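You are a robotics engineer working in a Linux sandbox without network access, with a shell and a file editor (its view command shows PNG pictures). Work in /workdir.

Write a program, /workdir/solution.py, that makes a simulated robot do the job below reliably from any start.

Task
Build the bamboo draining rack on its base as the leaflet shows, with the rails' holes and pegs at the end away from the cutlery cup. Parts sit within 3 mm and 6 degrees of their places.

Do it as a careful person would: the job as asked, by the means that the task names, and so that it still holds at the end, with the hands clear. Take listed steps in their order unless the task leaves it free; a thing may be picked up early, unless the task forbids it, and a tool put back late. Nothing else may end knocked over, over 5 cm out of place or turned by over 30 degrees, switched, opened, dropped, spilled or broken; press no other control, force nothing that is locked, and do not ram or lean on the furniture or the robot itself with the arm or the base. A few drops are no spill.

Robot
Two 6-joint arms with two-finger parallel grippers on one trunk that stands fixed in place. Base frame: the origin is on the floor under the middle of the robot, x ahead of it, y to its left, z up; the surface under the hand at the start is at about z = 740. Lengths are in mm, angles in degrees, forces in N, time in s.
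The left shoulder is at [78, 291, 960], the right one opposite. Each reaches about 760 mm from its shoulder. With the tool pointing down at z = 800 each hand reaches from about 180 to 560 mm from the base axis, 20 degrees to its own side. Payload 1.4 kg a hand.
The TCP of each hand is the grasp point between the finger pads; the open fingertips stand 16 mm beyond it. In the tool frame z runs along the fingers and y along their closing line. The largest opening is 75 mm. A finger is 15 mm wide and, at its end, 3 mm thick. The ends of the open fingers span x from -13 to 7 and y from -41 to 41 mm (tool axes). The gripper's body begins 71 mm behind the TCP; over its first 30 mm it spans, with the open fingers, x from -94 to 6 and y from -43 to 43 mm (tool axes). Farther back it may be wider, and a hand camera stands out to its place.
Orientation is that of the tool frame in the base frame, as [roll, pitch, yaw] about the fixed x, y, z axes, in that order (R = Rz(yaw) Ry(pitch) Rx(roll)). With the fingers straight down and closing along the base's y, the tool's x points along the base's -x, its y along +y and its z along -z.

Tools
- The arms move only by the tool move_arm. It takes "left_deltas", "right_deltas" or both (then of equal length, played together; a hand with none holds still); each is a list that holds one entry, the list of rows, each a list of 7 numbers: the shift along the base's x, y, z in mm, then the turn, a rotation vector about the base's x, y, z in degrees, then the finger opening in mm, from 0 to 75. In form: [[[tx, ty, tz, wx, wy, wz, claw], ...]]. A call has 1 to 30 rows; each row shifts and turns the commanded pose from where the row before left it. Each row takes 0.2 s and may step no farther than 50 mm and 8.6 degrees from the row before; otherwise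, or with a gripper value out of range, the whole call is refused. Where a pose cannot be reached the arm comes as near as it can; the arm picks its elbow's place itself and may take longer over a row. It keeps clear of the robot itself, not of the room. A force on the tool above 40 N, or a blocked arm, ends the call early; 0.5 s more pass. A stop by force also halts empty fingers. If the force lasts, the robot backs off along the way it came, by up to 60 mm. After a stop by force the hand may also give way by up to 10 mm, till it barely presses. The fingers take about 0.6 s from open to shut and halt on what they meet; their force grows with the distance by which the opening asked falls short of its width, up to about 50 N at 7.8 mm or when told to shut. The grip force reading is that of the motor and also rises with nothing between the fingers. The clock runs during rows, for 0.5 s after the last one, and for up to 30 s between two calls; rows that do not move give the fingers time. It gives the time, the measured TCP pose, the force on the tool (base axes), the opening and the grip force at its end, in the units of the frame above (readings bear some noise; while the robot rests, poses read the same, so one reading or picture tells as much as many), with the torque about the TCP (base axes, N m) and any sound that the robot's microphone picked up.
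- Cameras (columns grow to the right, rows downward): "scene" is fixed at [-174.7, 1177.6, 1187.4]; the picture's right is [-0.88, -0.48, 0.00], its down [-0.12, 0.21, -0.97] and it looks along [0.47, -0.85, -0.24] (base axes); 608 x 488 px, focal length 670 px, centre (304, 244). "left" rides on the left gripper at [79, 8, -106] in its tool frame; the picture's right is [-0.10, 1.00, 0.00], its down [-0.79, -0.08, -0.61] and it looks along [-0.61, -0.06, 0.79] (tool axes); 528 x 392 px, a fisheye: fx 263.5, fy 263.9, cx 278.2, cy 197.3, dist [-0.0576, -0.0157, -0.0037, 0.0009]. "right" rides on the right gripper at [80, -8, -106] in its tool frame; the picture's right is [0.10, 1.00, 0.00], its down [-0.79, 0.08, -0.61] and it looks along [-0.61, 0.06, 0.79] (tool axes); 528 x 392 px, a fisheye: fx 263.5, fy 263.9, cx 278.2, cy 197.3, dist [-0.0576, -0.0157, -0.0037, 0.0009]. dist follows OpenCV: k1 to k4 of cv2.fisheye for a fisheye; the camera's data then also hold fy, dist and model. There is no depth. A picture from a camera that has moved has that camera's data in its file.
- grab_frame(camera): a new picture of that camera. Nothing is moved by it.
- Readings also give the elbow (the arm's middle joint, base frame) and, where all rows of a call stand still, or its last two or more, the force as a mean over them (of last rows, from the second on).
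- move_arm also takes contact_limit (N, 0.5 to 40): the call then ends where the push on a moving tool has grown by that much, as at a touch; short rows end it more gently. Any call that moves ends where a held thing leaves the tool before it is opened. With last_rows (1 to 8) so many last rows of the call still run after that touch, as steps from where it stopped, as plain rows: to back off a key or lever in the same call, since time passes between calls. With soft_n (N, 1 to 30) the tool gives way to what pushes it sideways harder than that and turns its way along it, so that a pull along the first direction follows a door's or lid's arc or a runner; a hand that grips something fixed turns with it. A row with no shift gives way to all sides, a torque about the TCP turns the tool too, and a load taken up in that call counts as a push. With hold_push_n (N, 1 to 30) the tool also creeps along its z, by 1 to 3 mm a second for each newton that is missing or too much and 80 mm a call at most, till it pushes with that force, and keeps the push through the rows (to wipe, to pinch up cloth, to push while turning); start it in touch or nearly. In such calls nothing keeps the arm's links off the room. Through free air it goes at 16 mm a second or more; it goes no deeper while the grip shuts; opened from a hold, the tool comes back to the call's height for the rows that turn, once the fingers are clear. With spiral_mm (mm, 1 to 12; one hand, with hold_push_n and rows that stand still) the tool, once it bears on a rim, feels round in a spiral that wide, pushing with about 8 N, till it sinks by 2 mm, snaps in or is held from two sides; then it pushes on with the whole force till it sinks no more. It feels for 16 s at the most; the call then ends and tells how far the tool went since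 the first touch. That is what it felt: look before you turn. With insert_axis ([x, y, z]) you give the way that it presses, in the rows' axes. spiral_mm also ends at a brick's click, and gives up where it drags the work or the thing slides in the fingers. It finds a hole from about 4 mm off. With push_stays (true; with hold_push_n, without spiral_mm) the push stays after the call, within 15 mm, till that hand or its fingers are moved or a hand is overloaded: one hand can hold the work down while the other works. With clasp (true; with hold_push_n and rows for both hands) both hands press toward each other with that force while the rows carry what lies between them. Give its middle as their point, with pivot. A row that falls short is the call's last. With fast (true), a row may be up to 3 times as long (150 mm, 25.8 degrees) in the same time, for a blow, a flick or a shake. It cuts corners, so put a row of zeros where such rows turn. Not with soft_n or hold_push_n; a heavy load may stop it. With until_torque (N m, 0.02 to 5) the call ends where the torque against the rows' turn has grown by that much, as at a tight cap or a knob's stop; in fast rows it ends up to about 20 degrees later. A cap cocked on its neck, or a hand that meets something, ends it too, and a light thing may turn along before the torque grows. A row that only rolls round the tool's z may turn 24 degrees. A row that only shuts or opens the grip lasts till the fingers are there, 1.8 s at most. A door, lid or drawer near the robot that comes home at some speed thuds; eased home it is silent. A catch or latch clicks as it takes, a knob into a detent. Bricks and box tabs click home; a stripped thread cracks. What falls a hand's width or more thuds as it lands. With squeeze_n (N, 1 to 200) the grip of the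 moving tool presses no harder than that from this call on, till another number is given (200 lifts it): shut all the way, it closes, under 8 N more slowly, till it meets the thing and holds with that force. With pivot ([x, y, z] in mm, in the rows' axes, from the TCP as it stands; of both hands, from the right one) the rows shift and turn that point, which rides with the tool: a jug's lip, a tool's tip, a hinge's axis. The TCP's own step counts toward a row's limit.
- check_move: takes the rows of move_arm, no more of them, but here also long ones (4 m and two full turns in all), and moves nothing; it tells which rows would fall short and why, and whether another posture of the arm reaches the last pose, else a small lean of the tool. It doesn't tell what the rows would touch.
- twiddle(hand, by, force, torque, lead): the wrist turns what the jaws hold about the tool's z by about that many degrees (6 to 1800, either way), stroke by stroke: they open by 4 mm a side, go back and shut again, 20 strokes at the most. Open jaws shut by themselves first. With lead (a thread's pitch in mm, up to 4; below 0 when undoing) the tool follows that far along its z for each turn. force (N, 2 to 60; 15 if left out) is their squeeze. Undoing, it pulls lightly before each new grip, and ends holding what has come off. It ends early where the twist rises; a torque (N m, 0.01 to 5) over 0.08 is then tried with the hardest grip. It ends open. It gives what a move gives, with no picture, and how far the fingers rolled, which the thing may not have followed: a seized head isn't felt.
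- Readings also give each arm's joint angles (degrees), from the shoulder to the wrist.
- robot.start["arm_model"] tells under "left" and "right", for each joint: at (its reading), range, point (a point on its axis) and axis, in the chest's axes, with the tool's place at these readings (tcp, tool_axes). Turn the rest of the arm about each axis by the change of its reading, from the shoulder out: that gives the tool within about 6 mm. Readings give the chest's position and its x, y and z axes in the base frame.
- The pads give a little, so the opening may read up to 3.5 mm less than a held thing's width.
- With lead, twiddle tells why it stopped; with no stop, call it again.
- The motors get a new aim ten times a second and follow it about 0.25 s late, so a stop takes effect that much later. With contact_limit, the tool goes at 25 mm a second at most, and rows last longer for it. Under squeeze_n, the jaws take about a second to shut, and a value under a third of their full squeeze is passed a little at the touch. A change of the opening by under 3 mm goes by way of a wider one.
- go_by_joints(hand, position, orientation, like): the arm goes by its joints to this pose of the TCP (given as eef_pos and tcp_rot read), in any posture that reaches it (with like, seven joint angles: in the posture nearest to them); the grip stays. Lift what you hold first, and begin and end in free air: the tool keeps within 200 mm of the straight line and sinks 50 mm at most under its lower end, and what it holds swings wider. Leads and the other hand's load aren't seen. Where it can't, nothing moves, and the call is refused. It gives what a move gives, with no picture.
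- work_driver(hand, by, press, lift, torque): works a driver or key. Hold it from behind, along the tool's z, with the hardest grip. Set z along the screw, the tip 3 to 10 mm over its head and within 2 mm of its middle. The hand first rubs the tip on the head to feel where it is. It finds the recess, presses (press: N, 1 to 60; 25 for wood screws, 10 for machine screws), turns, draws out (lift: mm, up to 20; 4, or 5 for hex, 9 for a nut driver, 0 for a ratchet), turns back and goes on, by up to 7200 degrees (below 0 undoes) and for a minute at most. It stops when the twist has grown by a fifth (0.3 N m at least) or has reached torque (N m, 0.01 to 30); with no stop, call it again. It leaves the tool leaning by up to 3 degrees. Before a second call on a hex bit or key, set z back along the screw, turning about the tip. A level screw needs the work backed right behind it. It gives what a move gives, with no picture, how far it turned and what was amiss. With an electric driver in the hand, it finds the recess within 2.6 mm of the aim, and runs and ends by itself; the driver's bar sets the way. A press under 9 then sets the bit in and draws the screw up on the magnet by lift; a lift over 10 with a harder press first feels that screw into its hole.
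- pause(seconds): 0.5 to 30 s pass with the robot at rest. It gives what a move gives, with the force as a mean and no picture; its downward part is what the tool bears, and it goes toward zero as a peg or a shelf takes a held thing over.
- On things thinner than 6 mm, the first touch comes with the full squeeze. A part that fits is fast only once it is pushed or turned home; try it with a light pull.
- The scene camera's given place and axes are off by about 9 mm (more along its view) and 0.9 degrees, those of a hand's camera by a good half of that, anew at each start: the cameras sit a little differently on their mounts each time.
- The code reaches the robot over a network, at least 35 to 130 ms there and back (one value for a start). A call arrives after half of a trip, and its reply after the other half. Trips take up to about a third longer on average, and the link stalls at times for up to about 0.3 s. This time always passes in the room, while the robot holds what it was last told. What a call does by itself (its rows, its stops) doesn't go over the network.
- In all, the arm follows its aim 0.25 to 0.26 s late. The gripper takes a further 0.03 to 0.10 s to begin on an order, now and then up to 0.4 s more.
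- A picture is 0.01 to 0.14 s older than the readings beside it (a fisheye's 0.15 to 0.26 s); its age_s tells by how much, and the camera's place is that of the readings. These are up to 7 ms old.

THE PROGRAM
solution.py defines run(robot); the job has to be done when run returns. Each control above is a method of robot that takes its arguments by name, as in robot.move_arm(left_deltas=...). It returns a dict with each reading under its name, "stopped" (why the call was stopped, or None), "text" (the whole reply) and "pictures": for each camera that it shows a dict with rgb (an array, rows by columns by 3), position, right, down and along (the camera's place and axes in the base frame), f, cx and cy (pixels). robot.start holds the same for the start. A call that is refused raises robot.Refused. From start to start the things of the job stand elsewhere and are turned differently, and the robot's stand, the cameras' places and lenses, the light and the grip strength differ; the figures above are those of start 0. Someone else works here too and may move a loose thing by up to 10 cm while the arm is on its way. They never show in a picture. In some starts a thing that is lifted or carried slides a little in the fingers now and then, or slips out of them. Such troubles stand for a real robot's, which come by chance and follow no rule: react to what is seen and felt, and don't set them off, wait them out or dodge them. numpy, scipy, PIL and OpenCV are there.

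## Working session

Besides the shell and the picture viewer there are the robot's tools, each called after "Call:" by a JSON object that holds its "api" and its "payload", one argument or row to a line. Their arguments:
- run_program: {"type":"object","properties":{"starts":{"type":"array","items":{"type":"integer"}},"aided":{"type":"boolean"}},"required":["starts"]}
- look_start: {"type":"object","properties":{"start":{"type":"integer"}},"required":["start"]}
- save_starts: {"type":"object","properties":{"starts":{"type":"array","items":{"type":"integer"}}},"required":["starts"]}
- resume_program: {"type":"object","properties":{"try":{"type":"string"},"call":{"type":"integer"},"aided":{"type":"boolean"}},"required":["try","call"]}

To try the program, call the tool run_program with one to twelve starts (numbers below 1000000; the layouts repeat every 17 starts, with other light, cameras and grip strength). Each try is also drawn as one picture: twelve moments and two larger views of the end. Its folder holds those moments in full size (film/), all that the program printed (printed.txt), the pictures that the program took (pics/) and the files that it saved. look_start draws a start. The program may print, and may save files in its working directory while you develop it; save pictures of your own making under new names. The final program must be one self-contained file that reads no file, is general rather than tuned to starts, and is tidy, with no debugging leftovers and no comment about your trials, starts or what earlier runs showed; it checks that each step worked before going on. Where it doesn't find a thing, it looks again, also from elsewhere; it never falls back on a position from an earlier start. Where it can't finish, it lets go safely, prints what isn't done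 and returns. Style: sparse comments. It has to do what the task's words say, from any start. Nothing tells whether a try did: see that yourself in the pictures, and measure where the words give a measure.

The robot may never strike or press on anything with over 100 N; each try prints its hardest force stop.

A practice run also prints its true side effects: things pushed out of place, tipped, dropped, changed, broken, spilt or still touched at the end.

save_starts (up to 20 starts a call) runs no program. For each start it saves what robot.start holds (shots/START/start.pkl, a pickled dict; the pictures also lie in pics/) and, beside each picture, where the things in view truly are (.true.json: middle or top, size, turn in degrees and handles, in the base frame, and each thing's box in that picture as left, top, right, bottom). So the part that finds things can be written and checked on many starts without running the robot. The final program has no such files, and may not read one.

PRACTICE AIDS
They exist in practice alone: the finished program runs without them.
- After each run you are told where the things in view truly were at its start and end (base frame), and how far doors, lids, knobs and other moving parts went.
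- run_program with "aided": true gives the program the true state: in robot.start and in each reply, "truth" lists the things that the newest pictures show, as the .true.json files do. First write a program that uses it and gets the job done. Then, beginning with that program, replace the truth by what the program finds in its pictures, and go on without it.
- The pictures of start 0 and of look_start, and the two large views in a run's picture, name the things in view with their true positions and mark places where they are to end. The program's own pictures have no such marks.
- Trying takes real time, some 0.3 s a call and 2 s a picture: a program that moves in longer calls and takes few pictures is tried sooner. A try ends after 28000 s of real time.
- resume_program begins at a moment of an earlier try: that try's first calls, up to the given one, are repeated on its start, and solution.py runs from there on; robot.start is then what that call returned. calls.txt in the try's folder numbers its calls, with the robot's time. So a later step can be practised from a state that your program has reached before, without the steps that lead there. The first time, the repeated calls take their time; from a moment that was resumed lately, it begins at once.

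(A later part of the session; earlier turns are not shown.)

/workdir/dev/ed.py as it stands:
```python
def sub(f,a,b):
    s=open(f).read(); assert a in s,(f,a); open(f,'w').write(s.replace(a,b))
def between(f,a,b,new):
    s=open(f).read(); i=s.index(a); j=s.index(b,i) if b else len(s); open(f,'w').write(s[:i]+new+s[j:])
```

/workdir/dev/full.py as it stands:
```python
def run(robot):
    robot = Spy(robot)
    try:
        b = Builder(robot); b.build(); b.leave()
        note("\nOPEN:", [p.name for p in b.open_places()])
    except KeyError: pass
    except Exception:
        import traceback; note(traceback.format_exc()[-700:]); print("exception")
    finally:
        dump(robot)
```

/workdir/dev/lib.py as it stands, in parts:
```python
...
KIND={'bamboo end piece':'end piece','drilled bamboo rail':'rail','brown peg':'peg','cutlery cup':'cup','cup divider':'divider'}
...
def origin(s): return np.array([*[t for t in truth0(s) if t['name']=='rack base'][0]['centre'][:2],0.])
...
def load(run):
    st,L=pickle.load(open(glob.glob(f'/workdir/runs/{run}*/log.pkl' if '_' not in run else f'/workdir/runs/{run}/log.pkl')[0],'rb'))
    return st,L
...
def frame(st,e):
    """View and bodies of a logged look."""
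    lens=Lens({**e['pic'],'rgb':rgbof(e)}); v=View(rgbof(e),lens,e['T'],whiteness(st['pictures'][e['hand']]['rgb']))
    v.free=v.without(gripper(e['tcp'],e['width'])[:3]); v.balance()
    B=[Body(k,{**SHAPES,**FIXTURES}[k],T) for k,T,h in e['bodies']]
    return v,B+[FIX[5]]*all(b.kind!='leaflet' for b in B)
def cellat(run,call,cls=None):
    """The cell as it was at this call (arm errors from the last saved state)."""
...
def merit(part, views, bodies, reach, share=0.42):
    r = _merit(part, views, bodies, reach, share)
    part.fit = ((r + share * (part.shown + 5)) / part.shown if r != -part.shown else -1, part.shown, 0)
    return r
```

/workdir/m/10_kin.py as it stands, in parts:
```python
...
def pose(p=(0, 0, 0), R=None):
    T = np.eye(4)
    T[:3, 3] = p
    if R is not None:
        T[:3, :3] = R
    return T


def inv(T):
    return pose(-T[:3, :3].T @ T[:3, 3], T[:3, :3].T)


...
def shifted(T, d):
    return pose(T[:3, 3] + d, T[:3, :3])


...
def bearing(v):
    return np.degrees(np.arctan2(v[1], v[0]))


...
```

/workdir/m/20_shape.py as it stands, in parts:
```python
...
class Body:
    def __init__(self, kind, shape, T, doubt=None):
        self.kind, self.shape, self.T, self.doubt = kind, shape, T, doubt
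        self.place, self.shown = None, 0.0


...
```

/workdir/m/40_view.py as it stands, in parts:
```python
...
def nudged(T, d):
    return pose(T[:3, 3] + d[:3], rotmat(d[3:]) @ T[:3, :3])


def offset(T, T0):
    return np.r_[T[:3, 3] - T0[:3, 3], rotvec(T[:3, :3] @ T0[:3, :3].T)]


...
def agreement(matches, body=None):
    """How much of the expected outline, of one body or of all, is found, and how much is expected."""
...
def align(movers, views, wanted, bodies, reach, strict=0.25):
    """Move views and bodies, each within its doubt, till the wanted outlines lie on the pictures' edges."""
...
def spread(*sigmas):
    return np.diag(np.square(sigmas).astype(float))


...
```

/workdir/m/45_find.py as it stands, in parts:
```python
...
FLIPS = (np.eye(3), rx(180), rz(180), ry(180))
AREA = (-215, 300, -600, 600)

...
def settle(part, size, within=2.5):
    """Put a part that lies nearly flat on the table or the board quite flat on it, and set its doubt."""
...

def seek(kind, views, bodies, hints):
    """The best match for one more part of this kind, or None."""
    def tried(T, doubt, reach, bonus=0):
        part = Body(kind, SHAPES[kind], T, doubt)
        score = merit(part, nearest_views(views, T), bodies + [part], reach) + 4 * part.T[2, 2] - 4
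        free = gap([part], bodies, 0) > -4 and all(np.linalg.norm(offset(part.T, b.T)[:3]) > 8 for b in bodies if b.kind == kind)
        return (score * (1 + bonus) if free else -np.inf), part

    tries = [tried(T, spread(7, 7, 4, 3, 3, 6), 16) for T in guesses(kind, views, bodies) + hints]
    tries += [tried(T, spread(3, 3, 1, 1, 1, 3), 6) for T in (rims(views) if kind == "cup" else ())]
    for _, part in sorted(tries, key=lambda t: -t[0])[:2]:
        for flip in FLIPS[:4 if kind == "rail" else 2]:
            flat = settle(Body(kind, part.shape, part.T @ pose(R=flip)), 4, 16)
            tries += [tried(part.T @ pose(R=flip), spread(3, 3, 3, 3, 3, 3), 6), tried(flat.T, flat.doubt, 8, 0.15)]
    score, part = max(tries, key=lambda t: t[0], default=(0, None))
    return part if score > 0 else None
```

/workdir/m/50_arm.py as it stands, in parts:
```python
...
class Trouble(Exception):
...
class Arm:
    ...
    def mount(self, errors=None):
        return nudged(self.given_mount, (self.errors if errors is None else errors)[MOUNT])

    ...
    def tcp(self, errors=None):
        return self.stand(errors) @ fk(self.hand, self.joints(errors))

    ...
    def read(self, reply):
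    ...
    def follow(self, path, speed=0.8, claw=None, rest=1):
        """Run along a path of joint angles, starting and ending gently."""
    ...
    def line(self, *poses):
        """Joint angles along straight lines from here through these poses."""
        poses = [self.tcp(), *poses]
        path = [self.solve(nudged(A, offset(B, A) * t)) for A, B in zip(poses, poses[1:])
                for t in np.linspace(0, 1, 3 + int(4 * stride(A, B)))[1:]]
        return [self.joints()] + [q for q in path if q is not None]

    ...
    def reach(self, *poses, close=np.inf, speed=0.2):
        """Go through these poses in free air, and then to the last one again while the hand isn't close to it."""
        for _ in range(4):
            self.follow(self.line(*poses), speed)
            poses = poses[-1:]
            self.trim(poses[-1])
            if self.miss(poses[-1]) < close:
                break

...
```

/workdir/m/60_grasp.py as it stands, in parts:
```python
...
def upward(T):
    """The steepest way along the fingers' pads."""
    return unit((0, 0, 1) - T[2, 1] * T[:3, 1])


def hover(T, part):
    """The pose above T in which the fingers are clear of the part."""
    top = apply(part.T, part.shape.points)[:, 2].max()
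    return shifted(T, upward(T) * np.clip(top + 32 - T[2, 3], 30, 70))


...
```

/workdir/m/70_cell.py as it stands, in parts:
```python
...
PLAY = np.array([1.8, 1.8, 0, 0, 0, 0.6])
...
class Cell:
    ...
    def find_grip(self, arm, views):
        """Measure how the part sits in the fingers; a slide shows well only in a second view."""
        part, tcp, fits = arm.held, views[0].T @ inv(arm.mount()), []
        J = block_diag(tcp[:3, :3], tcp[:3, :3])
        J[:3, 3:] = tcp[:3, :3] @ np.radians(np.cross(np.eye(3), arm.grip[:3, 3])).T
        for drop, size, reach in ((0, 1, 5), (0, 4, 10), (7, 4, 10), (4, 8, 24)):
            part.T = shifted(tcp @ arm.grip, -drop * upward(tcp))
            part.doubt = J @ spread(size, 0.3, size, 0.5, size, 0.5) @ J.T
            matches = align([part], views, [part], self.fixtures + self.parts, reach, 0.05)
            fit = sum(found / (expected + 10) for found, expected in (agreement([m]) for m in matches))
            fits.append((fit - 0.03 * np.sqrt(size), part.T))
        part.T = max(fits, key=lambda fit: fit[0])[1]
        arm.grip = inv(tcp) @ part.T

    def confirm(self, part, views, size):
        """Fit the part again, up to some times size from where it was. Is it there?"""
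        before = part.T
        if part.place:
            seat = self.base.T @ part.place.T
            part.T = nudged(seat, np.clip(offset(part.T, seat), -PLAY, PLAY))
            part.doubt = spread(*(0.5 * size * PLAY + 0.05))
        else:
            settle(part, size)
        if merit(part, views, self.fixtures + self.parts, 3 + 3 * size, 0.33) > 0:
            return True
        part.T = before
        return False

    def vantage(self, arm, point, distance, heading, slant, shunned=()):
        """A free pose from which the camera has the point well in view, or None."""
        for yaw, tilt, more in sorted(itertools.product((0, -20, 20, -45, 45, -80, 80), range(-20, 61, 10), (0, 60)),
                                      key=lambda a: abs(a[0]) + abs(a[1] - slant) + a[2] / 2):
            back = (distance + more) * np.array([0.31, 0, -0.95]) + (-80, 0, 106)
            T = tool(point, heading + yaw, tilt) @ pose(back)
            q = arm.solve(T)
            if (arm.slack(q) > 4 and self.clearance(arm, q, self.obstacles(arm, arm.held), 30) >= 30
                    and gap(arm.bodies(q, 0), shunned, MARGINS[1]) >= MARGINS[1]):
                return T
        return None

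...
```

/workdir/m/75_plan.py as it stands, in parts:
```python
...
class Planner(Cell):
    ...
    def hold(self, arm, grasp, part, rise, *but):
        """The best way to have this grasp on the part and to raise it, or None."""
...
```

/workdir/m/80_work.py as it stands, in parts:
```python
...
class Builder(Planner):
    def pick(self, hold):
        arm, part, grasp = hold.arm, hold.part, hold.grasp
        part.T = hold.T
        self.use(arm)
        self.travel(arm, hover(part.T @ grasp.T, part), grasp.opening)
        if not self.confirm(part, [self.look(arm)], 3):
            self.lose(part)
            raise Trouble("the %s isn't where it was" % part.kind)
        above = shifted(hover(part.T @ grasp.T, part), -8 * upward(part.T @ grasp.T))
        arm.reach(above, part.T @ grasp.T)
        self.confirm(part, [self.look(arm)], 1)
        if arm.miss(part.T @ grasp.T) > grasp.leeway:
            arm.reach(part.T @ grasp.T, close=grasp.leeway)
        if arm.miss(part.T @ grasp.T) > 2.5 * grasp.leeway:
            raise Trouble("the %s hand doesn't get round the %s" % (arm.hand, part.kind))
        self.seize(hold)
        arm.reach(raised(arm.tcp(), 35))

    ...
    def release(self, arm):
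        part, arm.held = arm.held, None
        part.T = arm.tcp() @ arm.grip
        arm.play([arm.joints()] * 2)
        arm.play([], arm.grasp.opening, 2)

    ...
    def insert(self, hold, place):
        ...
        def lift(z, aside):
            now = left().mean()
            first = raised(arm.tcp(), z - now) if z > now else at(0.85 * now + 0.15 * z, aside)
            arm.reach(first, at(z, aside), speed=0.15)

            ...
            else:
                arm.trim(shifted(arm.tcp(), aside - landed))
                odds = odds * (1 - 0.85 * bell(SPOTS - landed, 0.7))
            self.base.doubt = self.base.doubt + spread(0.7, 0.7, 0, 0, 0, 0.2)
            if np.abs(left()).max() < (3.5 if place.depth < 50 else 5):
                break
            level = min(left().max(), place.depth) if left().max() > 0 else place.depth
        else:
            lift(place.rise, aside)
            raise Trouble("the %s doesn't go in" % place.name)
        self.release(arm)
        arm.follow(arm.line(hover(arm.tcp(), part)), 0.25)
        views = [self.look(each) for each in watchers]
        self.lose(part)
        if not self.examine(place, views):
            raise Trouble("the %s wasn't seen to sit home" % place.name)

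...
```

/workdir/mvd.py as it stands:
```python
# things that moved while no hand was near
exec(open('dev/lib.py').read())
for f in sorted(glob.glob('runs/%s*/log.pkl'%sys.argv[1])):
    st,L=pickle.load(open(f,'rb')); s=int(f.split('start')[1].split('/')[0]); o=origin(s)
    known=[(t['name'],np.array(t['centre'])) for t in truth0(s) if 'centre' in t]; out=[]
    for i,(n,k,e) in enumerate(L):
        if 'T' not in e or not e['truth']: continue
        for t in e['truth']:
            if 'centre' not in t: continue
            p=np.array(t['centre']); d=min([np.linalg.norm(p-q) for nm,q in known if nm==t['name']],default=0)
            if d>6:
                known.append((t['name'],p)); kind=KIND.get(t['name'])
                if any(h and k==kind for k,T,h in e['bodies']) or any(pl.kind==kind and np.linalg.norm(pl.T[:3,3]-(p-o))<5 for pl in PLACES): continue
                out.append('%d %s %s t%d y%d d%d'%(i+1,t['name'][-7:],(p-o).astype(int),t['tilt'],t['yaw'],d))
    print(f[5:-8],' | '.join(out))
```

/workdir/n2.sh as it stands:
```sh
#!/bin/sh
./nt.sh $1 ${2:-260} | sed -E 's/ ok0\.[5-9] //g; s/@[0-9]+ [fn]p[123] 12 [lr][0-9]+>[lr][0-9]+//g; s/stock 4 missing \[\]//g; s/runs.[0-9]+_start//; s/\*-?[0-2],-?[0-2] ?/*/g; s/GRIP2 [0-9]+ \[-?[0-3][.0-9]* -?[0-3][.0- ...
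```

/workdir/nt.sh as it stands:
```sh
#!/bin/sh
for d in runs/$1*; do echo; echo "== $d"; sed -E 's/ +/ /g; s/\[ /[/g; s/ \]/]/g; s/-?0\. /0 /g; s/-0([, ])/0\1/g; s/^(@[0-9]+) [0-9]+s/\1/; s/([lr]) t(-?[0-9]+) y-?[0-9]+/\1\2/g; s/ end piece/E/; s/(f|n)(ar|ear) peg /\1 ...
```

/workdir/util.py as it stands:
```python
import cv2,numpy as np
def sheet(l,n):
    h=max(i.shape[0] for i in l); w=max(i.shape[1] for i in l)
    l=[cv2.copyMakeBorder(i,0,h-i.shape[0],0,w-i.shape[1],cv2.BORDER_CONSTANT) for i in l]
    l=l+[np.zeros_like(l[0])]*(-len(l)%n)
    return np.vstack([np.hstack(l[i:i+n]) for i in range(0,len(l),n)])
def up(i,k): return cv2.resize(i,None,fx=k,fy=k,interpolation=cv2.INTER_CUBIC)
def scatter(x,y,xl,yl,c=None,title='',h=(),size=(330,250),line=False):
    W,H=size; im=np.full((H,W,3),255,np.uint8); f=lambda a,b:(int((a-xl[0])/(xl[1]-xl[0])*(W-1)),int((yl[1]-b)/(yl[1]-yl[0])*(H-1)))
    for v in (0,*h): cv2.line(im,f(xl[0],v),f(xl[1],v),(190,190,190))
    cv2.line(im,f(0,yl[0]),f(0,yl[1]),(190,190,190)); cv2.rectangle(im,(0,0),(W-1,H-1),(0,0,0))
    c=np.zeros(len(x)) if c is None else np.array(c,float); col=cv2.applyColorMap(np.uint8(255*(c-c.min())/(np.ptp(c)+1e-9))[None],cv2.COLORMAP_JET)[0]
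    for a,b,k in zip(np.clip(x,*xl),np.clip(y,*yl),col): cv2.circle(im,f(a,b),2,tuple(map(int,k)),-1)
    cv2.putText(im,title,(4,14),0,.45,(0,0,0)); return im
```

```bash
cd /workdir && ./n2.sh 018 200 | cut -c1-900; python mvd.py 018 | cut -c1-250; cat vm.py
```

```text
== 100
s8[] @24 rightE 12 r0>r0 *@42 leftE 12 l0>l0 *@63 nR 20 l0>l0 *@82 fR 20 l10>l9 * ** ** *** ** ** ***@242 cup 52 r10>r9 *@261 divider 3 r19>r19 *s2[] OPEN: [] 
== 101
s8[] @24 rightE 12 r0>r0 *@42 leftE 12 l19>l20 *1,3 @61 nR 20 l10>l9 *@80 fR 20 l40>l40 *0,3 ** *** * * ** ***@233 cup 2.3 r20>r20 *@253 divider 3 r30>r30 *s2[] OPEN: [] 
== 86
s8[] @24 rightE 12 r-5>r0 *@43 leftE 12 l0>l0 *@62 nR 20 l0>l0 
TROUBLE 71 the rail slipped out of the left hand @81 nR 20 l0>l0 *@100 fR 20 l19>l20 * **2,3 * * ** *3,0 ** *** *** **@269 cup 52 r10>r9 *@289 divider 3 r20>r19 **s2[] OPEN: [] 
== 87
s8[] @24 rightE 12 r1>r0 ************** 
TROUBLE 71 the rightE doesn't go in @82 ***********2,3 *** 
TROUBLE 124 the rightE doesn't go in @136 ************** 
TROUBLE 178 the rightE doesn't go in @190 ************** 
TROUBLE 232 the rightE doesn't go in @244 ************** 
TROUBLE 286 the rightE doesn't go in 
== 88
s8[] @24 rightE 12 r0>r0 **@44 leftE 17.2 r0>r20>l-1>l0 *@80 nR 20 l0>l0 *@99 fR 20 l-19>l-19 * * 
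TROUBLE 151 the left hand doesn't get round the peg * ** * * *@263 cup 52 r10>r10 
TROUBLE 266 the cup isn't where it was @276 cup 52 r9>r10 *@296 divider 3 r19>r19 *s2[] OPEN: [] 
== 90
s8[] @24 rightE 62.4 r0>r0 *@42 leftE 62.4 r39>r39 *-3,1 @62 nR 20 l0>l0 *@82 fR 20 l-20>l-19 ** * ** * * * *@234 cup 52 r10>r10 ***@259 divider 3 r20>r19 *s2[] OPEN: [] 
== 92
s8[] @24 rightE 12 r0>r0 *@42 leftE 45 r0>r18>l-15>l0 GRIP1 65 [1.1 -2.4 -0.] * 
TROUBLE 72 the leftE wasn't seen to sit home @82 nR 20 l0>l0 *@102 fR 20 l0>l0 * * * * * * *@244 cup 2.3 r9>r9 *@266 divider 3 r9>r10 *s2[] OPEN: [] 
== 94
s8[] @24 rightE 12 r0>r0 *@42 leftE 17.2 r29>r80>l-52>l0 *@74 nR 20 l10>l9 *@93 fR 20 l-9>l-10 * *4,-2 * * **-1,3 *4,0 ** ** * ****@254 cup 2.3 r20>r19 *@273 divider 3 r29>r29 *s2[] OPEN: [] 
== 95
s8[] @24 rightE 12 r0>r0 *@42 leftE 17.2 r10>r50>l-14>l0 *@77 fR 20 l10>l9 
TROUBLE 80 the rail isn't where it was @90 nR 20 l-5>l-10 *@109 fR 20 l10>l9 * *3,-1 * ** * ** ** *@254 cup 2.3 r20>r20 **@275 divider 3 r29>r30 *s2[] OPEN: [] 
== 97
s8[] @24 rightE 62.4 r0>r0 *@43 leftE 12 r-49>r-16>l63>l30 *@75 nR 20 l0>l0 ** *@101 fR 20 l30>l29 * ** ** * ** * *@246 cup 2.3 r10>r9 *@265 divider 3 r20>r20 *s2[] OPEN: [] 
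== 98
s8[] @24 rightE 12 r0>r0 *@43 leftE 62.4 r39>r39 *@62 nR 20 l0>l0 *@81 fR 20 l-10>l-10 
TROUBLE 88 the rail slipped out of the left hand 
TROUBLE 89 the left arm was stopped: stopped in row 1 (left hand): the held thing left the tool; the commanded pose is now the measured one @99 fR 20 l-10>l-10 ** * **** *** **** * * **@267 cup 52 r0>r0 
TROUBLE 270 the cup isn't where it was @280 cup 52 r0>r0 ***@305 divider 3 r20>r19 *s2[] OPEN: [] 
== 99
s8[] @24 leftE 12 l0>l0 *@43 rightE 12 l0>l0 *@64 nR 20 l0>l0 *@83 fR 20 l0>l0 
TROUBLE 86 the rail isn't where it was @96 fR 20 l0>l0 * *EX 0.65 [0.3 -0.6 2.9 0.3 0.3 -0.] 
TROUBLE 135 the fp1 wasn't seen to sit home *** * ** * ***@260 cup 2.3 l29>l30 *@280 divider 3 l40>l39 *s2[] OPEN: [] 
018_start100 
018_start101 
018_start86 
018_start87 80 d piece [-209 -392  977] t1 y-20 d240
018_start88 266 ery cup [-117 -232  794] t0 y-89 d93
018_start90 
018_start92 
018_start94 
018_start95 80 oo rail [  5 176 768] t0 y-2 d42
018_start97 
018_start98 270 ery cup [-120 -226  794] t0 y-92 d99
018_start99 86 oo rail [-11 305 768] t1 y-2 d21
# vm.py zoom cols run:call ...
exec(open('dev/lib.py').read())
k=float(sys.argv[1]); ims=[]; C={}
for a in sys.argv[3:]:
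    r,c=a.split(':') if ':' in a else (r,a); raw=c.endswith('r'); c=int(c.rstrip('r'))
    if r not in C: C={r:load(r.replace('_','_start'))}
    st,L=C[r]; c=min(i+1 for i,(n,kk,e) in enumerate(L) if 'T' in e and i+1>=c); v,B=frame(st,L[c-1][2])
    im=up(img(v),k).copy() if raw else show(v,v.match(B,B,3),k); cv2.putText(im,'%s:%d'%(r,c),(4,16),0,.6,(0,255,255),2); ims.append(im)
cv2.imwrite('v/a.png',sheet(ims,min(int(sys.argv[2]),len(ims))))
```

```bash
cd /workdir && python vm.py 1 3 018_87:26 29 33 35 37 44; cat > t31.py <<'E'
exec(open('dev/lib.py').read())
run,a,b,kind=sys.argv[1].replace('_','_start'),int(sys.argv[2]),int(sys.argv[3]),sys.argv[4]
st,L=load(run); o=origin(int(run.split('start')[1]))
for i,(n,k,e) in enumerate(L[a-1:b],a):
    if 'T' in e:
        B=[(T,h) for kk,T,h in e['bodies'] if kk.startswith(kind)]
        tr=[t for t in e['truth'] or [] if KIND.get(t['name'],'').startswith(kind)]
        if not B: continue
        T=min(B,key=lambda b:np.linalg.norm(b[0][:3,3]-e['tcp'][:3,3])-1000*b[1])[0]
        t=min(tr,key=lambda t:np.linalg.norm(t['centre']-o-T[:3,3]),default=None)
        print(i,e['hand'][0],'fit%.2f'%e['fit'],'tcp',e['tcp'][:3,3].round(1),'w',e['width'],'part',T[:3,3].round(1),int(bearing(T[:3,0])),'true',t and (t['centre']-o,t['yaw'],t['tilt']))
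E
python t31.py 018_87 24 46 end
```

```text
26 r fit0.55 tcp [ -67.2 -419.9  817.4] w 31.9 part [ -63.5 -418.   761.5] -11 true (array([-103., -410.,  762.]), -12.0, 0)
28 r fit0.56 tcp [ -68.8 -417.2  780.1] w 31.9 part [ -68.1 -418.1  762.5] -11 true (array([-103., -410.,  762.]), -12.0, 0)
33 r fit0.71 tcp [  -0.5 -125.4  828.1] w 11.2 part [   2.4 -125.4  810.8] 0 true (array([ -34., -126.,  812.]), 0.0, 0)
34 l fit0.79 tcp [  2.3   4.7 907.2] w 0.0 part [   2.4 -125.4  810.8] 0 true (array([ -34., -126.,  812.]), 0.0, 0)
40 r fit0.69 tcp [  -0.8 -124.3  812.3] w 11.2 part [   3.1 -124.6  795.3] 0 true (array([ -34., -125.,  795.]), 0.0, 3)
41 l fit0.75 tcp [  2.5   4.4 907.3] w 0.0 part [   3.1 -124.6  795.3] 0 true (array([ -34., -125.,  795.]), 0.0, 3)
```

View /workdir/v/a.png

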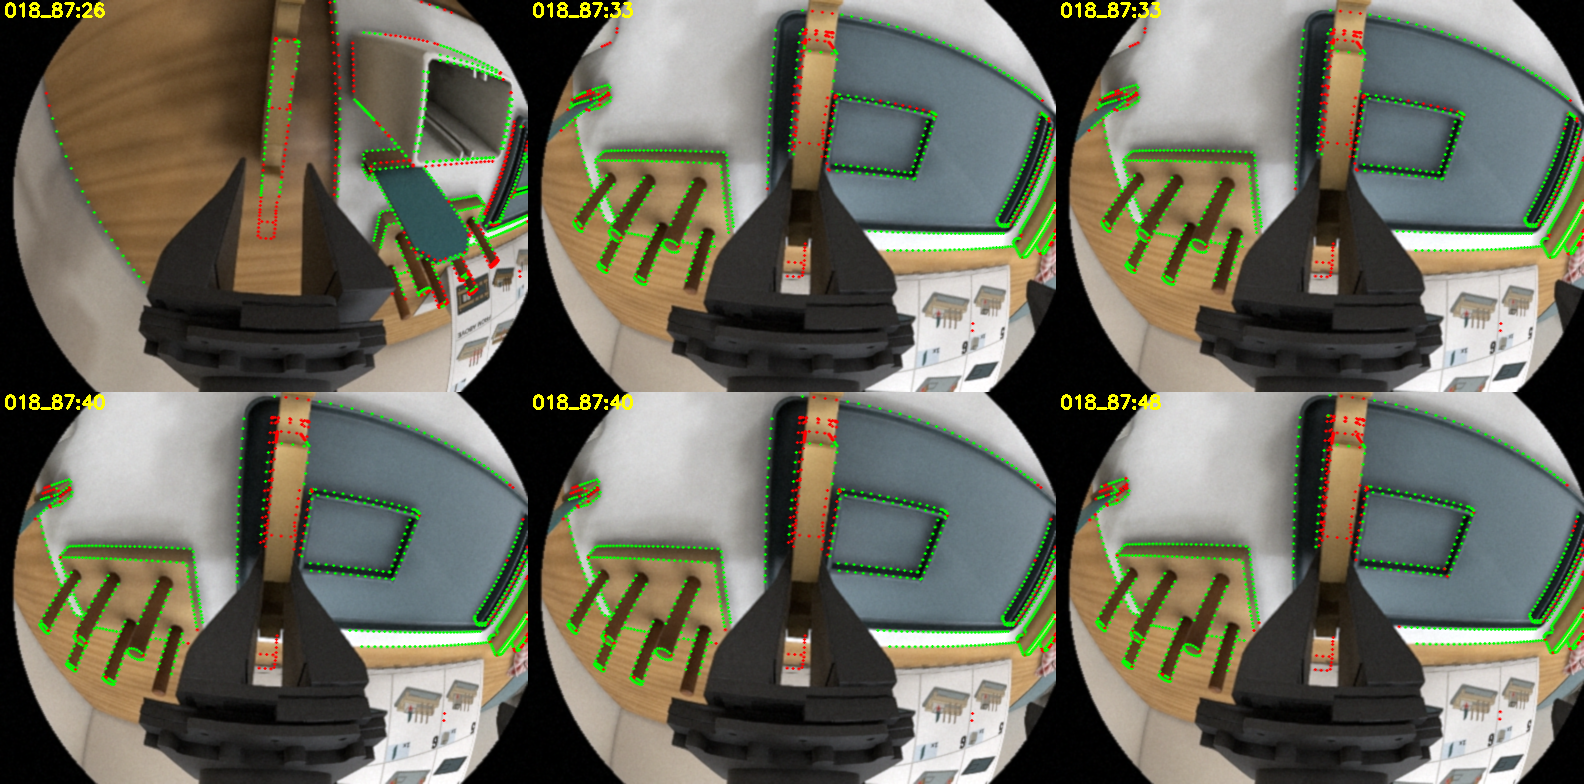

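```bash
cd /workdir && cat t24.py; cat > t32.py <<'E'
# slides: in-hand and before grasp
exec(open('dev/lib.py').read())
for run in sorted(glob.glob('runs/%s*/log.pkl'%sys.argv[1])):
    run=run.split('/')[1]; st,L=load(run); out=[]; out2=[]
    for i,(n,k,e) in enumerate(L[24:130],24):
        if 'T' not in e: continue
        held=[j for j,b in enumerate(e['bodies']) if b[2] and b[0] in('rail','end piece')]
        if held and 'T' in L[i-1][2] and len(out)<5:
            v,B=frame(st,e); V=[frame(st,L[i-1][2])[0],v]; p=B[held[0]]; T=p.T; f=[]
            for s in range(-48,49,12):
                p.T=T@pose((s,0,0)); p.doubt=spread(*(np.abs(T[:3,0])*4+[.3,.3,4]),2,2,.5)
                ms=align([p],V,[p],B,10,.05); f.append((sum(a/(b+10) for a,b in (agreement([m]) for m in ms)),(inv(T)@p.T)[0,3]))
            o=max((x for x in f if abs(x[1])>4),default=(0,0)); out.append('%s %.2f/%.2f@%d'%(p.kind[0],f[4][0],*o))
        near=[j for j,b in enumerate(e['bodies']) if b[0] in('rail','end piece') and np.linalg.norm((b[1]-e['tcp'])[:2,3])<60 and e['width']>25 and 30<(e['tcp']-b[1])[2,3]<80 and (abs(b[1][0,3])>90 or abs(b[1][1,3])>150)]
        if near and not held:
            v,B=frame(st,e); p=B[near[0]]; T=p.T; f=[]
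            for s in range(-48,49,12):
                p.T=T@pose((s,0,0)); settle(p,3); m=merit(p,[v],B,12,.33); f.append((m,(inv(T)@p.T)[0,3],p.fit[0]))
            o=max((x for x in f if abs(x[1])>4),default=(0,0,0)); out2.append('%s %d(%.2f)/%d@%d(%.2f)'%(p.kind[0],f[4][0],f[4][2],*o))
    print(run[9:],*out,'||',*out2,sep='  ')
E
python t32.py 018
```

```text
# first survey of logged runs -> take_stock against truth
exec(open('dev/lib.py').read())
for run in sys.argv[1:]:
    run=run.replace('_','_start'); V=viewsof(run); s=int(run.split('start')[1]); st,L=load(run); c=Cell(Fake(st)); t0=time.time()
    c.find_leaflet(V); c.take_stock(V); out=[]
    for t in truth0(s):
        if t['name'] not in KIND: continue
        k=KIND[t['name']]; T=pose((*(t['centre']-origin(s))[:2],np.mean(t['foot_top_z'])),rz(t['yaw'])@rx(90 if t['tilt']>80 else 0))
        e=min((offset(p.T,T@pose(R=f))*(1,1,1,1,1,k!='peg') for p in c.parts if p.kind==k for f in FLIPS[:1 if k=='rail' else 4]),key=np.linalg.norm,default=np.full(6,99))
        if np.abs(e).max()>2.2:
            b=Body(k,SHAPES[k],T,spread(2,2,2,2,2,2)); rest=[p for p in c.fixtures+c.parts if np.linalg.norm(p.T[:3,3]-T[:3,3])>15]
            m=merit(b,nearest_views(V,T),rest+[b],6); G=guesses(k,V,rest,3)
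            out.append('%s t%d err %s true-merit %.0f %s guess %s'%(k,t['tilt'],e.round(1),m,np.round(b.fit,2),[int(np.linalg.norm(g[:3,3]-T[:3,3])) for g in G]))
    print(run,round(time.time()-t0),out)
100  e 1.28/0.76@38  e 1.27/1.06@-39  r 1.39/1.23@-45  r 1.46/1.32@-45  ||  e 29(0.69)/11@-38(0.48)  e 34(0.63)/19@9(0.51)  r 81(0.87)/66@-44(0.85)  r 67(0.86)/55@44(0.75)
101  e 1.27/0.84@12  e 1.36/0.99@-38  r 1.35/1.21@-45  r 1.34/1.16@-45  ||  e 34(0.64)/11@8(0.45)  e 34(0.70)/18@-38(0.58)  r 63(0.82)/55@-44(0.84)  r 57(0.85)/46@-45(0.81)
86  e 1.28/0.78@14  e 1.32/0.89@-39  r 1.37/1.03@-44  r 1.46/1.28@-45  ||  e 34(0.74)/25@-4(0.64)  e 42(0.80)/25@-10(0.63)  r 80(0.89)/63@-44(0.86)  r 76(0.86)/64@-44(0.86)  r 66(0.88)/54@44(0.77)
87  e 0.80/1.24@-36  e 0.60/1.14@-37  e 0.63/1.14@-37  e 0.69/1.22@-38  e 0.71/1.19@-39  ||  e 11(0.44)/37@-40(0.68)
88  e 1.32/0.85@10  e 1.37/1.00@-10  r 1.39/1.26@-45  r 1.27/1.09@-21  ||  e 43(0.86)/23@-23(0.63)  r 79(0.88)/65@-44(0.86)  r 79(0.90)/67@45(0.79)
90  e 1.15/0.69@11  e 1.19/0.91@-5  r 1.39/1.24@-45  r 1.27/1.08@-22  ||  e 51(0.76)/8@-10(0.41)  e 58(0.73)/8@9(0.40)  r 81(0.90)/68@-44(0.87)  r 75(0.89)/68@45(0.81)
92  e 1.37/0.92@10  r 1.39/1.25@-45  r 1.39/1.27@-45  ||  e 29(0.59)/11@-10(0.44)  e 50(0.80)/9@38(0.47)  r 72(0.84)/61@-44(0.85)  r 79(0.88)/66@45(0.79)
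94  e 1.33/0.82@12  e 1.22/0.84@-38  r 1.38/1.21@-45  r 1.36/1.15@-45  ||  e 43(0.82)/23@9(0.61)  r 61(0.79)/53@-44(0.81)  r 72(0.89)/60@-44(0.86)
95  e 1.37/0.87@11  e 1.29/0.94@-38  r 1.39/1.26@-44  r 1.41/1.27@-45  ||  e 32(0.63)/16@-8(0.49)  e 33(0.74)/31@4(0.73)  r -137(-1.00)/-117@-48(-1.00)  r 79(0.90)/67@-45(0.87)  r 64(0.81)/57@-45(0.83)
97  e 1.24/0.82@-4  e 1.35/0.79@-38  r 1.34/1.18@-45  r 1.42/1.30@-45  r 1.47/1.33@-45  ||  e 55(0.79)/14@-8(0.46)  e 31(0.69)/19@-38(0.56)  r 75(0.87)/62@45(0.80)  r 56(0.83)/48@-45(0.83)
98  e 1.23/0.84@10  e 1.25/0.92@7  r 1.40/1.11@-44  r 1.41/1.18@-44  r 1.31/1.13@-44  ||  e 41(0.80)/19@39(0.58)  e 41(0.62)/-3@38(0.32)  r 76(0.88)/64@-44(0.87)  r 76(0.90)/66@-45(0.87)  r 74(0.89)/67@-45(0.88)
99  e 1.27/0.93@8  e 1.26/0.81@-10  r 1.35/1.23@-44  r 1.34/1.20@-44  ||  e 30(0.63)/15@37(0.51)  e 22(0.60)/10@38(0.47)  r 75(0.86)/62@-45(0.85)  r -151(-1.00)/-127@-48(-1.00)  r 73(0.84)/62@-44(0.85)
```

```bash
cd /workdir && cat > e.py <<'E'
exec(open('dev/ed.py').read())
f='m/45_find.py'
sub(f,'AREA = (-215','SLIDES = {"end piece": range(12, 49, 12), "rail": range(15, 91, 15)}\nAREA = (-215')
sub(f,'''def seek(kind''','''def slides(kind):
    """Shifts along a long part; its long edges match after any of them."""
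    return [pose((s * x, 0, 0)) for x in SLIDES.get(kind, ()) for s in (-1, 1)]


def seek(kind''')
sub(f,'''    for _, part in sorted(tries, key=lambda t: -t[0])[:2]:
''','''    for _, part in sorted(tries, key=lambda t: -t[0])[:1]:
        tries += [tried(part.T @ slide, spread(4, 4, 2, 2, 2, 2), 8) for slide in slides(kind)]
    for _, part in sorted(tries, key=lambda t: -t[0])[:2]:
''')
f='m/70_cell.py'
sub(f,'''        for drop, size, reach in ((0, 1, 5), (0, 4, 10), (7, 4, 10), (4, 8, 24)):
            part.T = shifted(tcp @ arm.grip, -drop * upward(tcp))
''','''        cases = [(shifted(tcp @ arm.grip, -drop * upward(tcp)), size, reach)
                 for drop, size, reach in ((0, 1, 5), (0, 4, 10), (7, 4, 10), (4, 8, 24))]
        for part.T, size, reach in cases + [(tcp @ arm.grip @ slide, 6, 10) for slide in slides(part.kind)]:
''')
between(f,'''        before = part.T
        if part.place:''','''    def vantage(''','''        before, best = part.T, (0, part.T)
        for slide in [np.eye(4)] + slides(part.kind) * (size > 2):
            part.T = before @ slide
            if part.place:
                seat = self.base.T @ part.place.T
                part.T = nudged(seat, np.clip(offset(part.T, seat), -PLAY, PLAY))
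                part.doubt = spread(*(0.5 * size * PLAY + 0.05))
            else:
                settle(part, size)
            score = merit(part, views, self.fixtures + self.parts, 3 + 3 * size, 0.33)
            if score > 1.05 * best[0]:
                best = score, part.T
        part.T = best[1]
        return best[0] > 0

''')
f='m/80_work.py'
sub(f,'''            raise Trouble("the %s isn't where it was" % part.kind)
''','''        if part not in self.parts or np.linalg.norm(offset(part.T, hold.T)) > 14:
            raise Trouble("the %s isn't where it was" % part.kind)
''')
sub(f,'''            lift(place.rise, aside)
''','''            part.refusals += 1
            lift(place.rise, aside)
''')
sub(f,'''                if put:
''','''                if put and arm.held.refusals < 2:
''')
sub(f,'''        self.release(arm)
        arm.follow(arm.line(hover(arm.tcp(), part)), 0.25)

    def step''','''        self.release(arm)
        part.refusals = 0
        arm.follow(arm.line(hover(arm.tcp(), part)), 0.25)

    def step''')
sub('m/20_shape.py','self.place, self.shown = None, 0.0','self.place, self.shown, self.refusals = None, 0.0, 0')
E
python e.py; (python t24.py 018_87 018_86 018_88 018_90 018_92 018_94 017_84 017_70 014_53 014_55 014_58 > o1.txt &  python t24.py 018_95 018_97 018_98 018_99 018_100 018_101 017_77 017_82 014_61 014_62 014_57 > o2.txt; wait); cat o1.txt o2.txt | cut -c1-300
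```

```text
018_start87 22 ['end piece t0 err [ 0.4 -0.3 -1.4  2.4 -1.   0.4] true-merit 35 [  0.71 127.32   0.  ] guess [2, 17, 20, 17, 29, 26]']
018_start86 25 ['end piece t10 err [-0.2 -0.7 -0.   8.6  0.1 -0.8] true-merit 57 [  0.7  211.87   0.  ] guess [1, 15, 19, 14, 14, 30]']
018_start88 24 []
018_start90 20 []
018_start92 20 []
018_start94 21 ['rail t0 err [-0.5  0.4  2.3 -1.4 -0.4  0.2] true-merit 129 [  0.77 372.55   0.  ] guess [2, 17, 11, 10, 14, 24]']
017_start84 25 []
017_start70 24 ['end piece t0 err [ 0.4 -0.1 -1.7  3.4 -1.2  0.5] true-merit 36 [  0.74 120.82   0.  ] guess [2, 16, 24, 18, 29, 23]']
014_start53 23 []
014_start55 23 []
014_start58 23 []
018_start95 24 ['rail t5 err [-0.1  1.   1.7 -4.9 -0.6 -0.5] true-merit 135 [  0.79 370.18   0.  ] guess [5, 17, 12, 12, 20, 10]']
018_start97 22 []
018_start98 22 []
018_start99 22 ['rail t0 err [-0.4  0.4  2.5 -0.7 -0.1  0.2] true-merit 153 [  0.85 359.59   0.  ] guess [5, 23, 25, 8, 22, 14]']
018_start100 19 []
018_start101 22 []
017_start77 24 []
017_start82 23 []
014_start61 27 ['rail t5 err [ 0.5  1.   1.2 -4.6 -0.4 -0.4] true-merit 127 [  0.76 380.69   0.  ] guess [17, 4, 30, 7, 10, 20]']
014_start62 25 ['rail t5 err [-0.7  0.4  1.4 -4.9  0.4  0.2] true-merit 104 [  0.71 368.96   0.  ] guess [3, 17, 31, 11, 15, 15]']
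014_start57 22 []
```

```bash
cd /workdir && python t31.py 018_88 143 152 peg;  cat mv.py; python mv.py 018_start88 143 152;  python t31.py 018_92 63 82 end; python t31.py 018_99 122 145 peg; python mv.py 018_start99 125 135
```

```text
145 l fit0.68 tcp [  39.4 -250.5  871. ] w 31.6 part [  45.2 -255.2  794.5] -29 true (array([  45., -255.,  794.]), 90.0, 0)
147 l fit0.63 tcp [  43.  -254.8  831.3] w 31.6 part [  45.3 -255.5  794.7] -29 true (array([  45., -255.,  794.]), 90.0, 0)
exec(open('dev/lib.py').read())
st,L=load(sys.argv[1]); C={h:rd(st,h) for h in HANDS}; Q={h:ik(h,C[h]) for h in HANDS}
for i,(n,k,e) in enumerate(L[:int(sys.argv[3])]):
    if n!='move_arm': continue
    h='left' if 'left_deltas' in k else 'right'
    for r in k[h+'_deltas'][0]: C[h]=nudged(C[h],np.array(r[:6]))
    q=ik(h,rd(e,h))
    if i+1>=int(sys.argv[2]): print(i+1,h[0],len(k[h+'_deltas'][0]),*([offset(e['want'],e['t0'])[:3].round(),offset(e['got'],e['want'])[:3].round(1)] if 'want' in e else []),*([(ik(h,C[h])-q)[1:4],(q-Q[h])[1:4]] if len(sys.argv)>4 else []),e[h+'_gripper_width'],e['stopped'] or '')
    Q[h]=q
    if e['stopped']: C[h]=rd(e,h)
143 r 19 [-131. -408.   36.] [-0.5  1.4  2.1] 0.0 
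144 l 12 [   1. -341.  -47.] [-1.4  0.8  2.7] 31.6 
146 l 11 [  2.  -3. -45.] [ 1.9 -0.4  4.1] 31.6 
148 l 4 [-1.  2. -5.] [ 0.4 -2.2  1.9] 31.6 
149 l 4 [-0.  2. -2.] [ 0.4 -0.9  1.6] 31.6 
150 l 4 [-0.  1. -2.] [-1.2  1.1 -2.6] 31.6 
151 l 4 [ 1. -1.  3.] [ 2.3 -0.4  4.3] 31.6 
152 l 7 [-0.  0. 30.] [-0.6 -0.5 -5.5] 31.6 
65 l fit0.81 tcp [ 19.9 122.6 829.3] w 11.2 part [ -0.2 123.  811.5] 0 true (array([  0., 122., 810.]), 0.0, 1)
72 l fit0.65 tcp [ 20.8 124.5 834.7] w 32.3 part [  0.2 124.9 779.9] 0 true (array([  0., 125., 778.]), 0.0, 0)
75 l fit0.55 tcp [ 13.8 130.8 925.7] w 0.0 part [  -0.7 -124.5  778.5] 0 true (array([   0., -125.,  778.]), 0.0, 0)
77 l fit0.50 tcp [ 36.3 139.4 923.2] w 0.0 part [  -0.1 -124.5  778.5] 0 true (array([   0., -125.,  778.]), 0.0, 0)
80 r fit0.64 tcp [-69.1 115.7 899.6] w 0.0 part [  -0.2 -124.5  778.5] 0 true (array([   0., -125.,  778.]), 0.0, 0)
82 r fit0.61 tcp [ 20.1  27.8 894.7] w 0.0 part [  -0.1 -124.4  778.5] 0 true (array([   0., -125.,  778.]), 0.0, 0)
126 l fit0.60 tcp [ 40.3  89.6 911.5] w 10.6 part [ 42.6  89.1 878.2] 0 true (array([ 42.,  89., 877.]), 120.0, 0)
127 r fit0.81 tcp [  9.5 -34.5 977.5] w 0.0 part [ 42.6  89.1 878.2] 0 true (array([ 42.,  89., 877.]), 120.0, 0)
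134 l fit0.61 tcp [ 41.   87.4 913.1] w 31.7 part [ 42.6  88.8 837.6] 0 true (array([ 43.,  89., 837.]), 120.0, 0)
135 r fit0.81 tcp [  9.5 -34.4 977.6] w 0.0 part [ 42.6  88.8 837.6] 0 true (array([ 43.,  89., 837.]), 120.0, 0)
138 l fit0.69 tcp [ 20.9 151.5 911.6] w 0.0 part [ 42.8  88.9 840.4] 0 true (array([ 43.,  89., 837.]), 120.0, 0)
140 l fit0.59 tcp [-26.1  76.6 914. ] w 0.0 part [ 42.8  88.9 840.4] 0 true (array([ 43.,  89., 837.]), 120.0, 0)
143 r fit0.66 tcp [-46.7  61.9 897.8] w 0.0 part [ 42.8  88.9 840.4] 0 true (array([ 43.,  89., 837.]), 120.0, 0)
145 r fit0.72 tcp [-17.6  14.6 897. ] w 0.0 part [ 42.8  88.9 840.4] 0 true (array([ 43.,  89., 837.]), 120.0, 0)
125 r 18 [ 79. 471.  -9.] [-0.2 -0.7  0.5] 0.0 
128 l 6 [  1.   1. -17.] [-0.8 -1.   0.6] 10.6 
129 l 11 [  1.   1. -15.] [-0.3 -0.9  1.2] 10.6 
130 l 8 [  0.   1. -19.] [ 0.3 -0.8  8.1] 10.6 
131 l 2 [0. 0. 0.] [-0.  -1.   0.8] 10.6 
132 l 2 31.7 
133 l 7 [-0. -0. 40.] [ 0.  -1.3  1.2] 31.7 
```

```bash
cd /workdir && cat > e.py <<'E'
exec(open('dev/ed.py').read())
f='m/50_arm.py'
sub(f,'''        for _ in range(4):
            self.follow(self.line''','''        for patience in (1, 1.3, 1.6, 2):
            self.follow(self.line''')
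sub(f,'< close:','< close * patience:')
E
python e.py; ./build.sh dev/hooks.py dev/inject.py dev/full.py; cat > t33.py <<'E'
exec(open('dev/lib.py').read())
c,st,L=cellat('018_start87',26); v,B=frame(st,L[25][2]); p=min(c.parts,key=lambda p:np.linalg.norm(p.T[:3,3]-(-63,-418,761)))
t0=time.time(); print(p.T[:3,3],c.confirm(p,[v],3),p.T[:3,3],time.time()-t0)
c,st,L=cellat('018_start87',34); V=[frame(st,L[k][2])[0] for k in (32,33)]; p=min(c.parts,key=lambda p:np.linalg.norm(p.T[:3,3]-(0,-125,810))); a=c.arms[1]
a.held=p; a.grip=inv(V[0].T@inv(a.mount()))@p.T; t0=time.time(); c.find_grip(a,V); print(p.T[:3,3],time.time()-t0)
E
python t33.py; rm -rf runs/00[1-7]* runs/009* runs/01[015]*; df -h . | tail -1
```

```text
[ -63.48 -417.99  761.49] True [-103.35 -411.14  762.47] 0.17922043800354004
[ -34.25 -125.4   812.94] 0.31561732292175293
/dev/vda        252G  4.3G   77G   6% /
```

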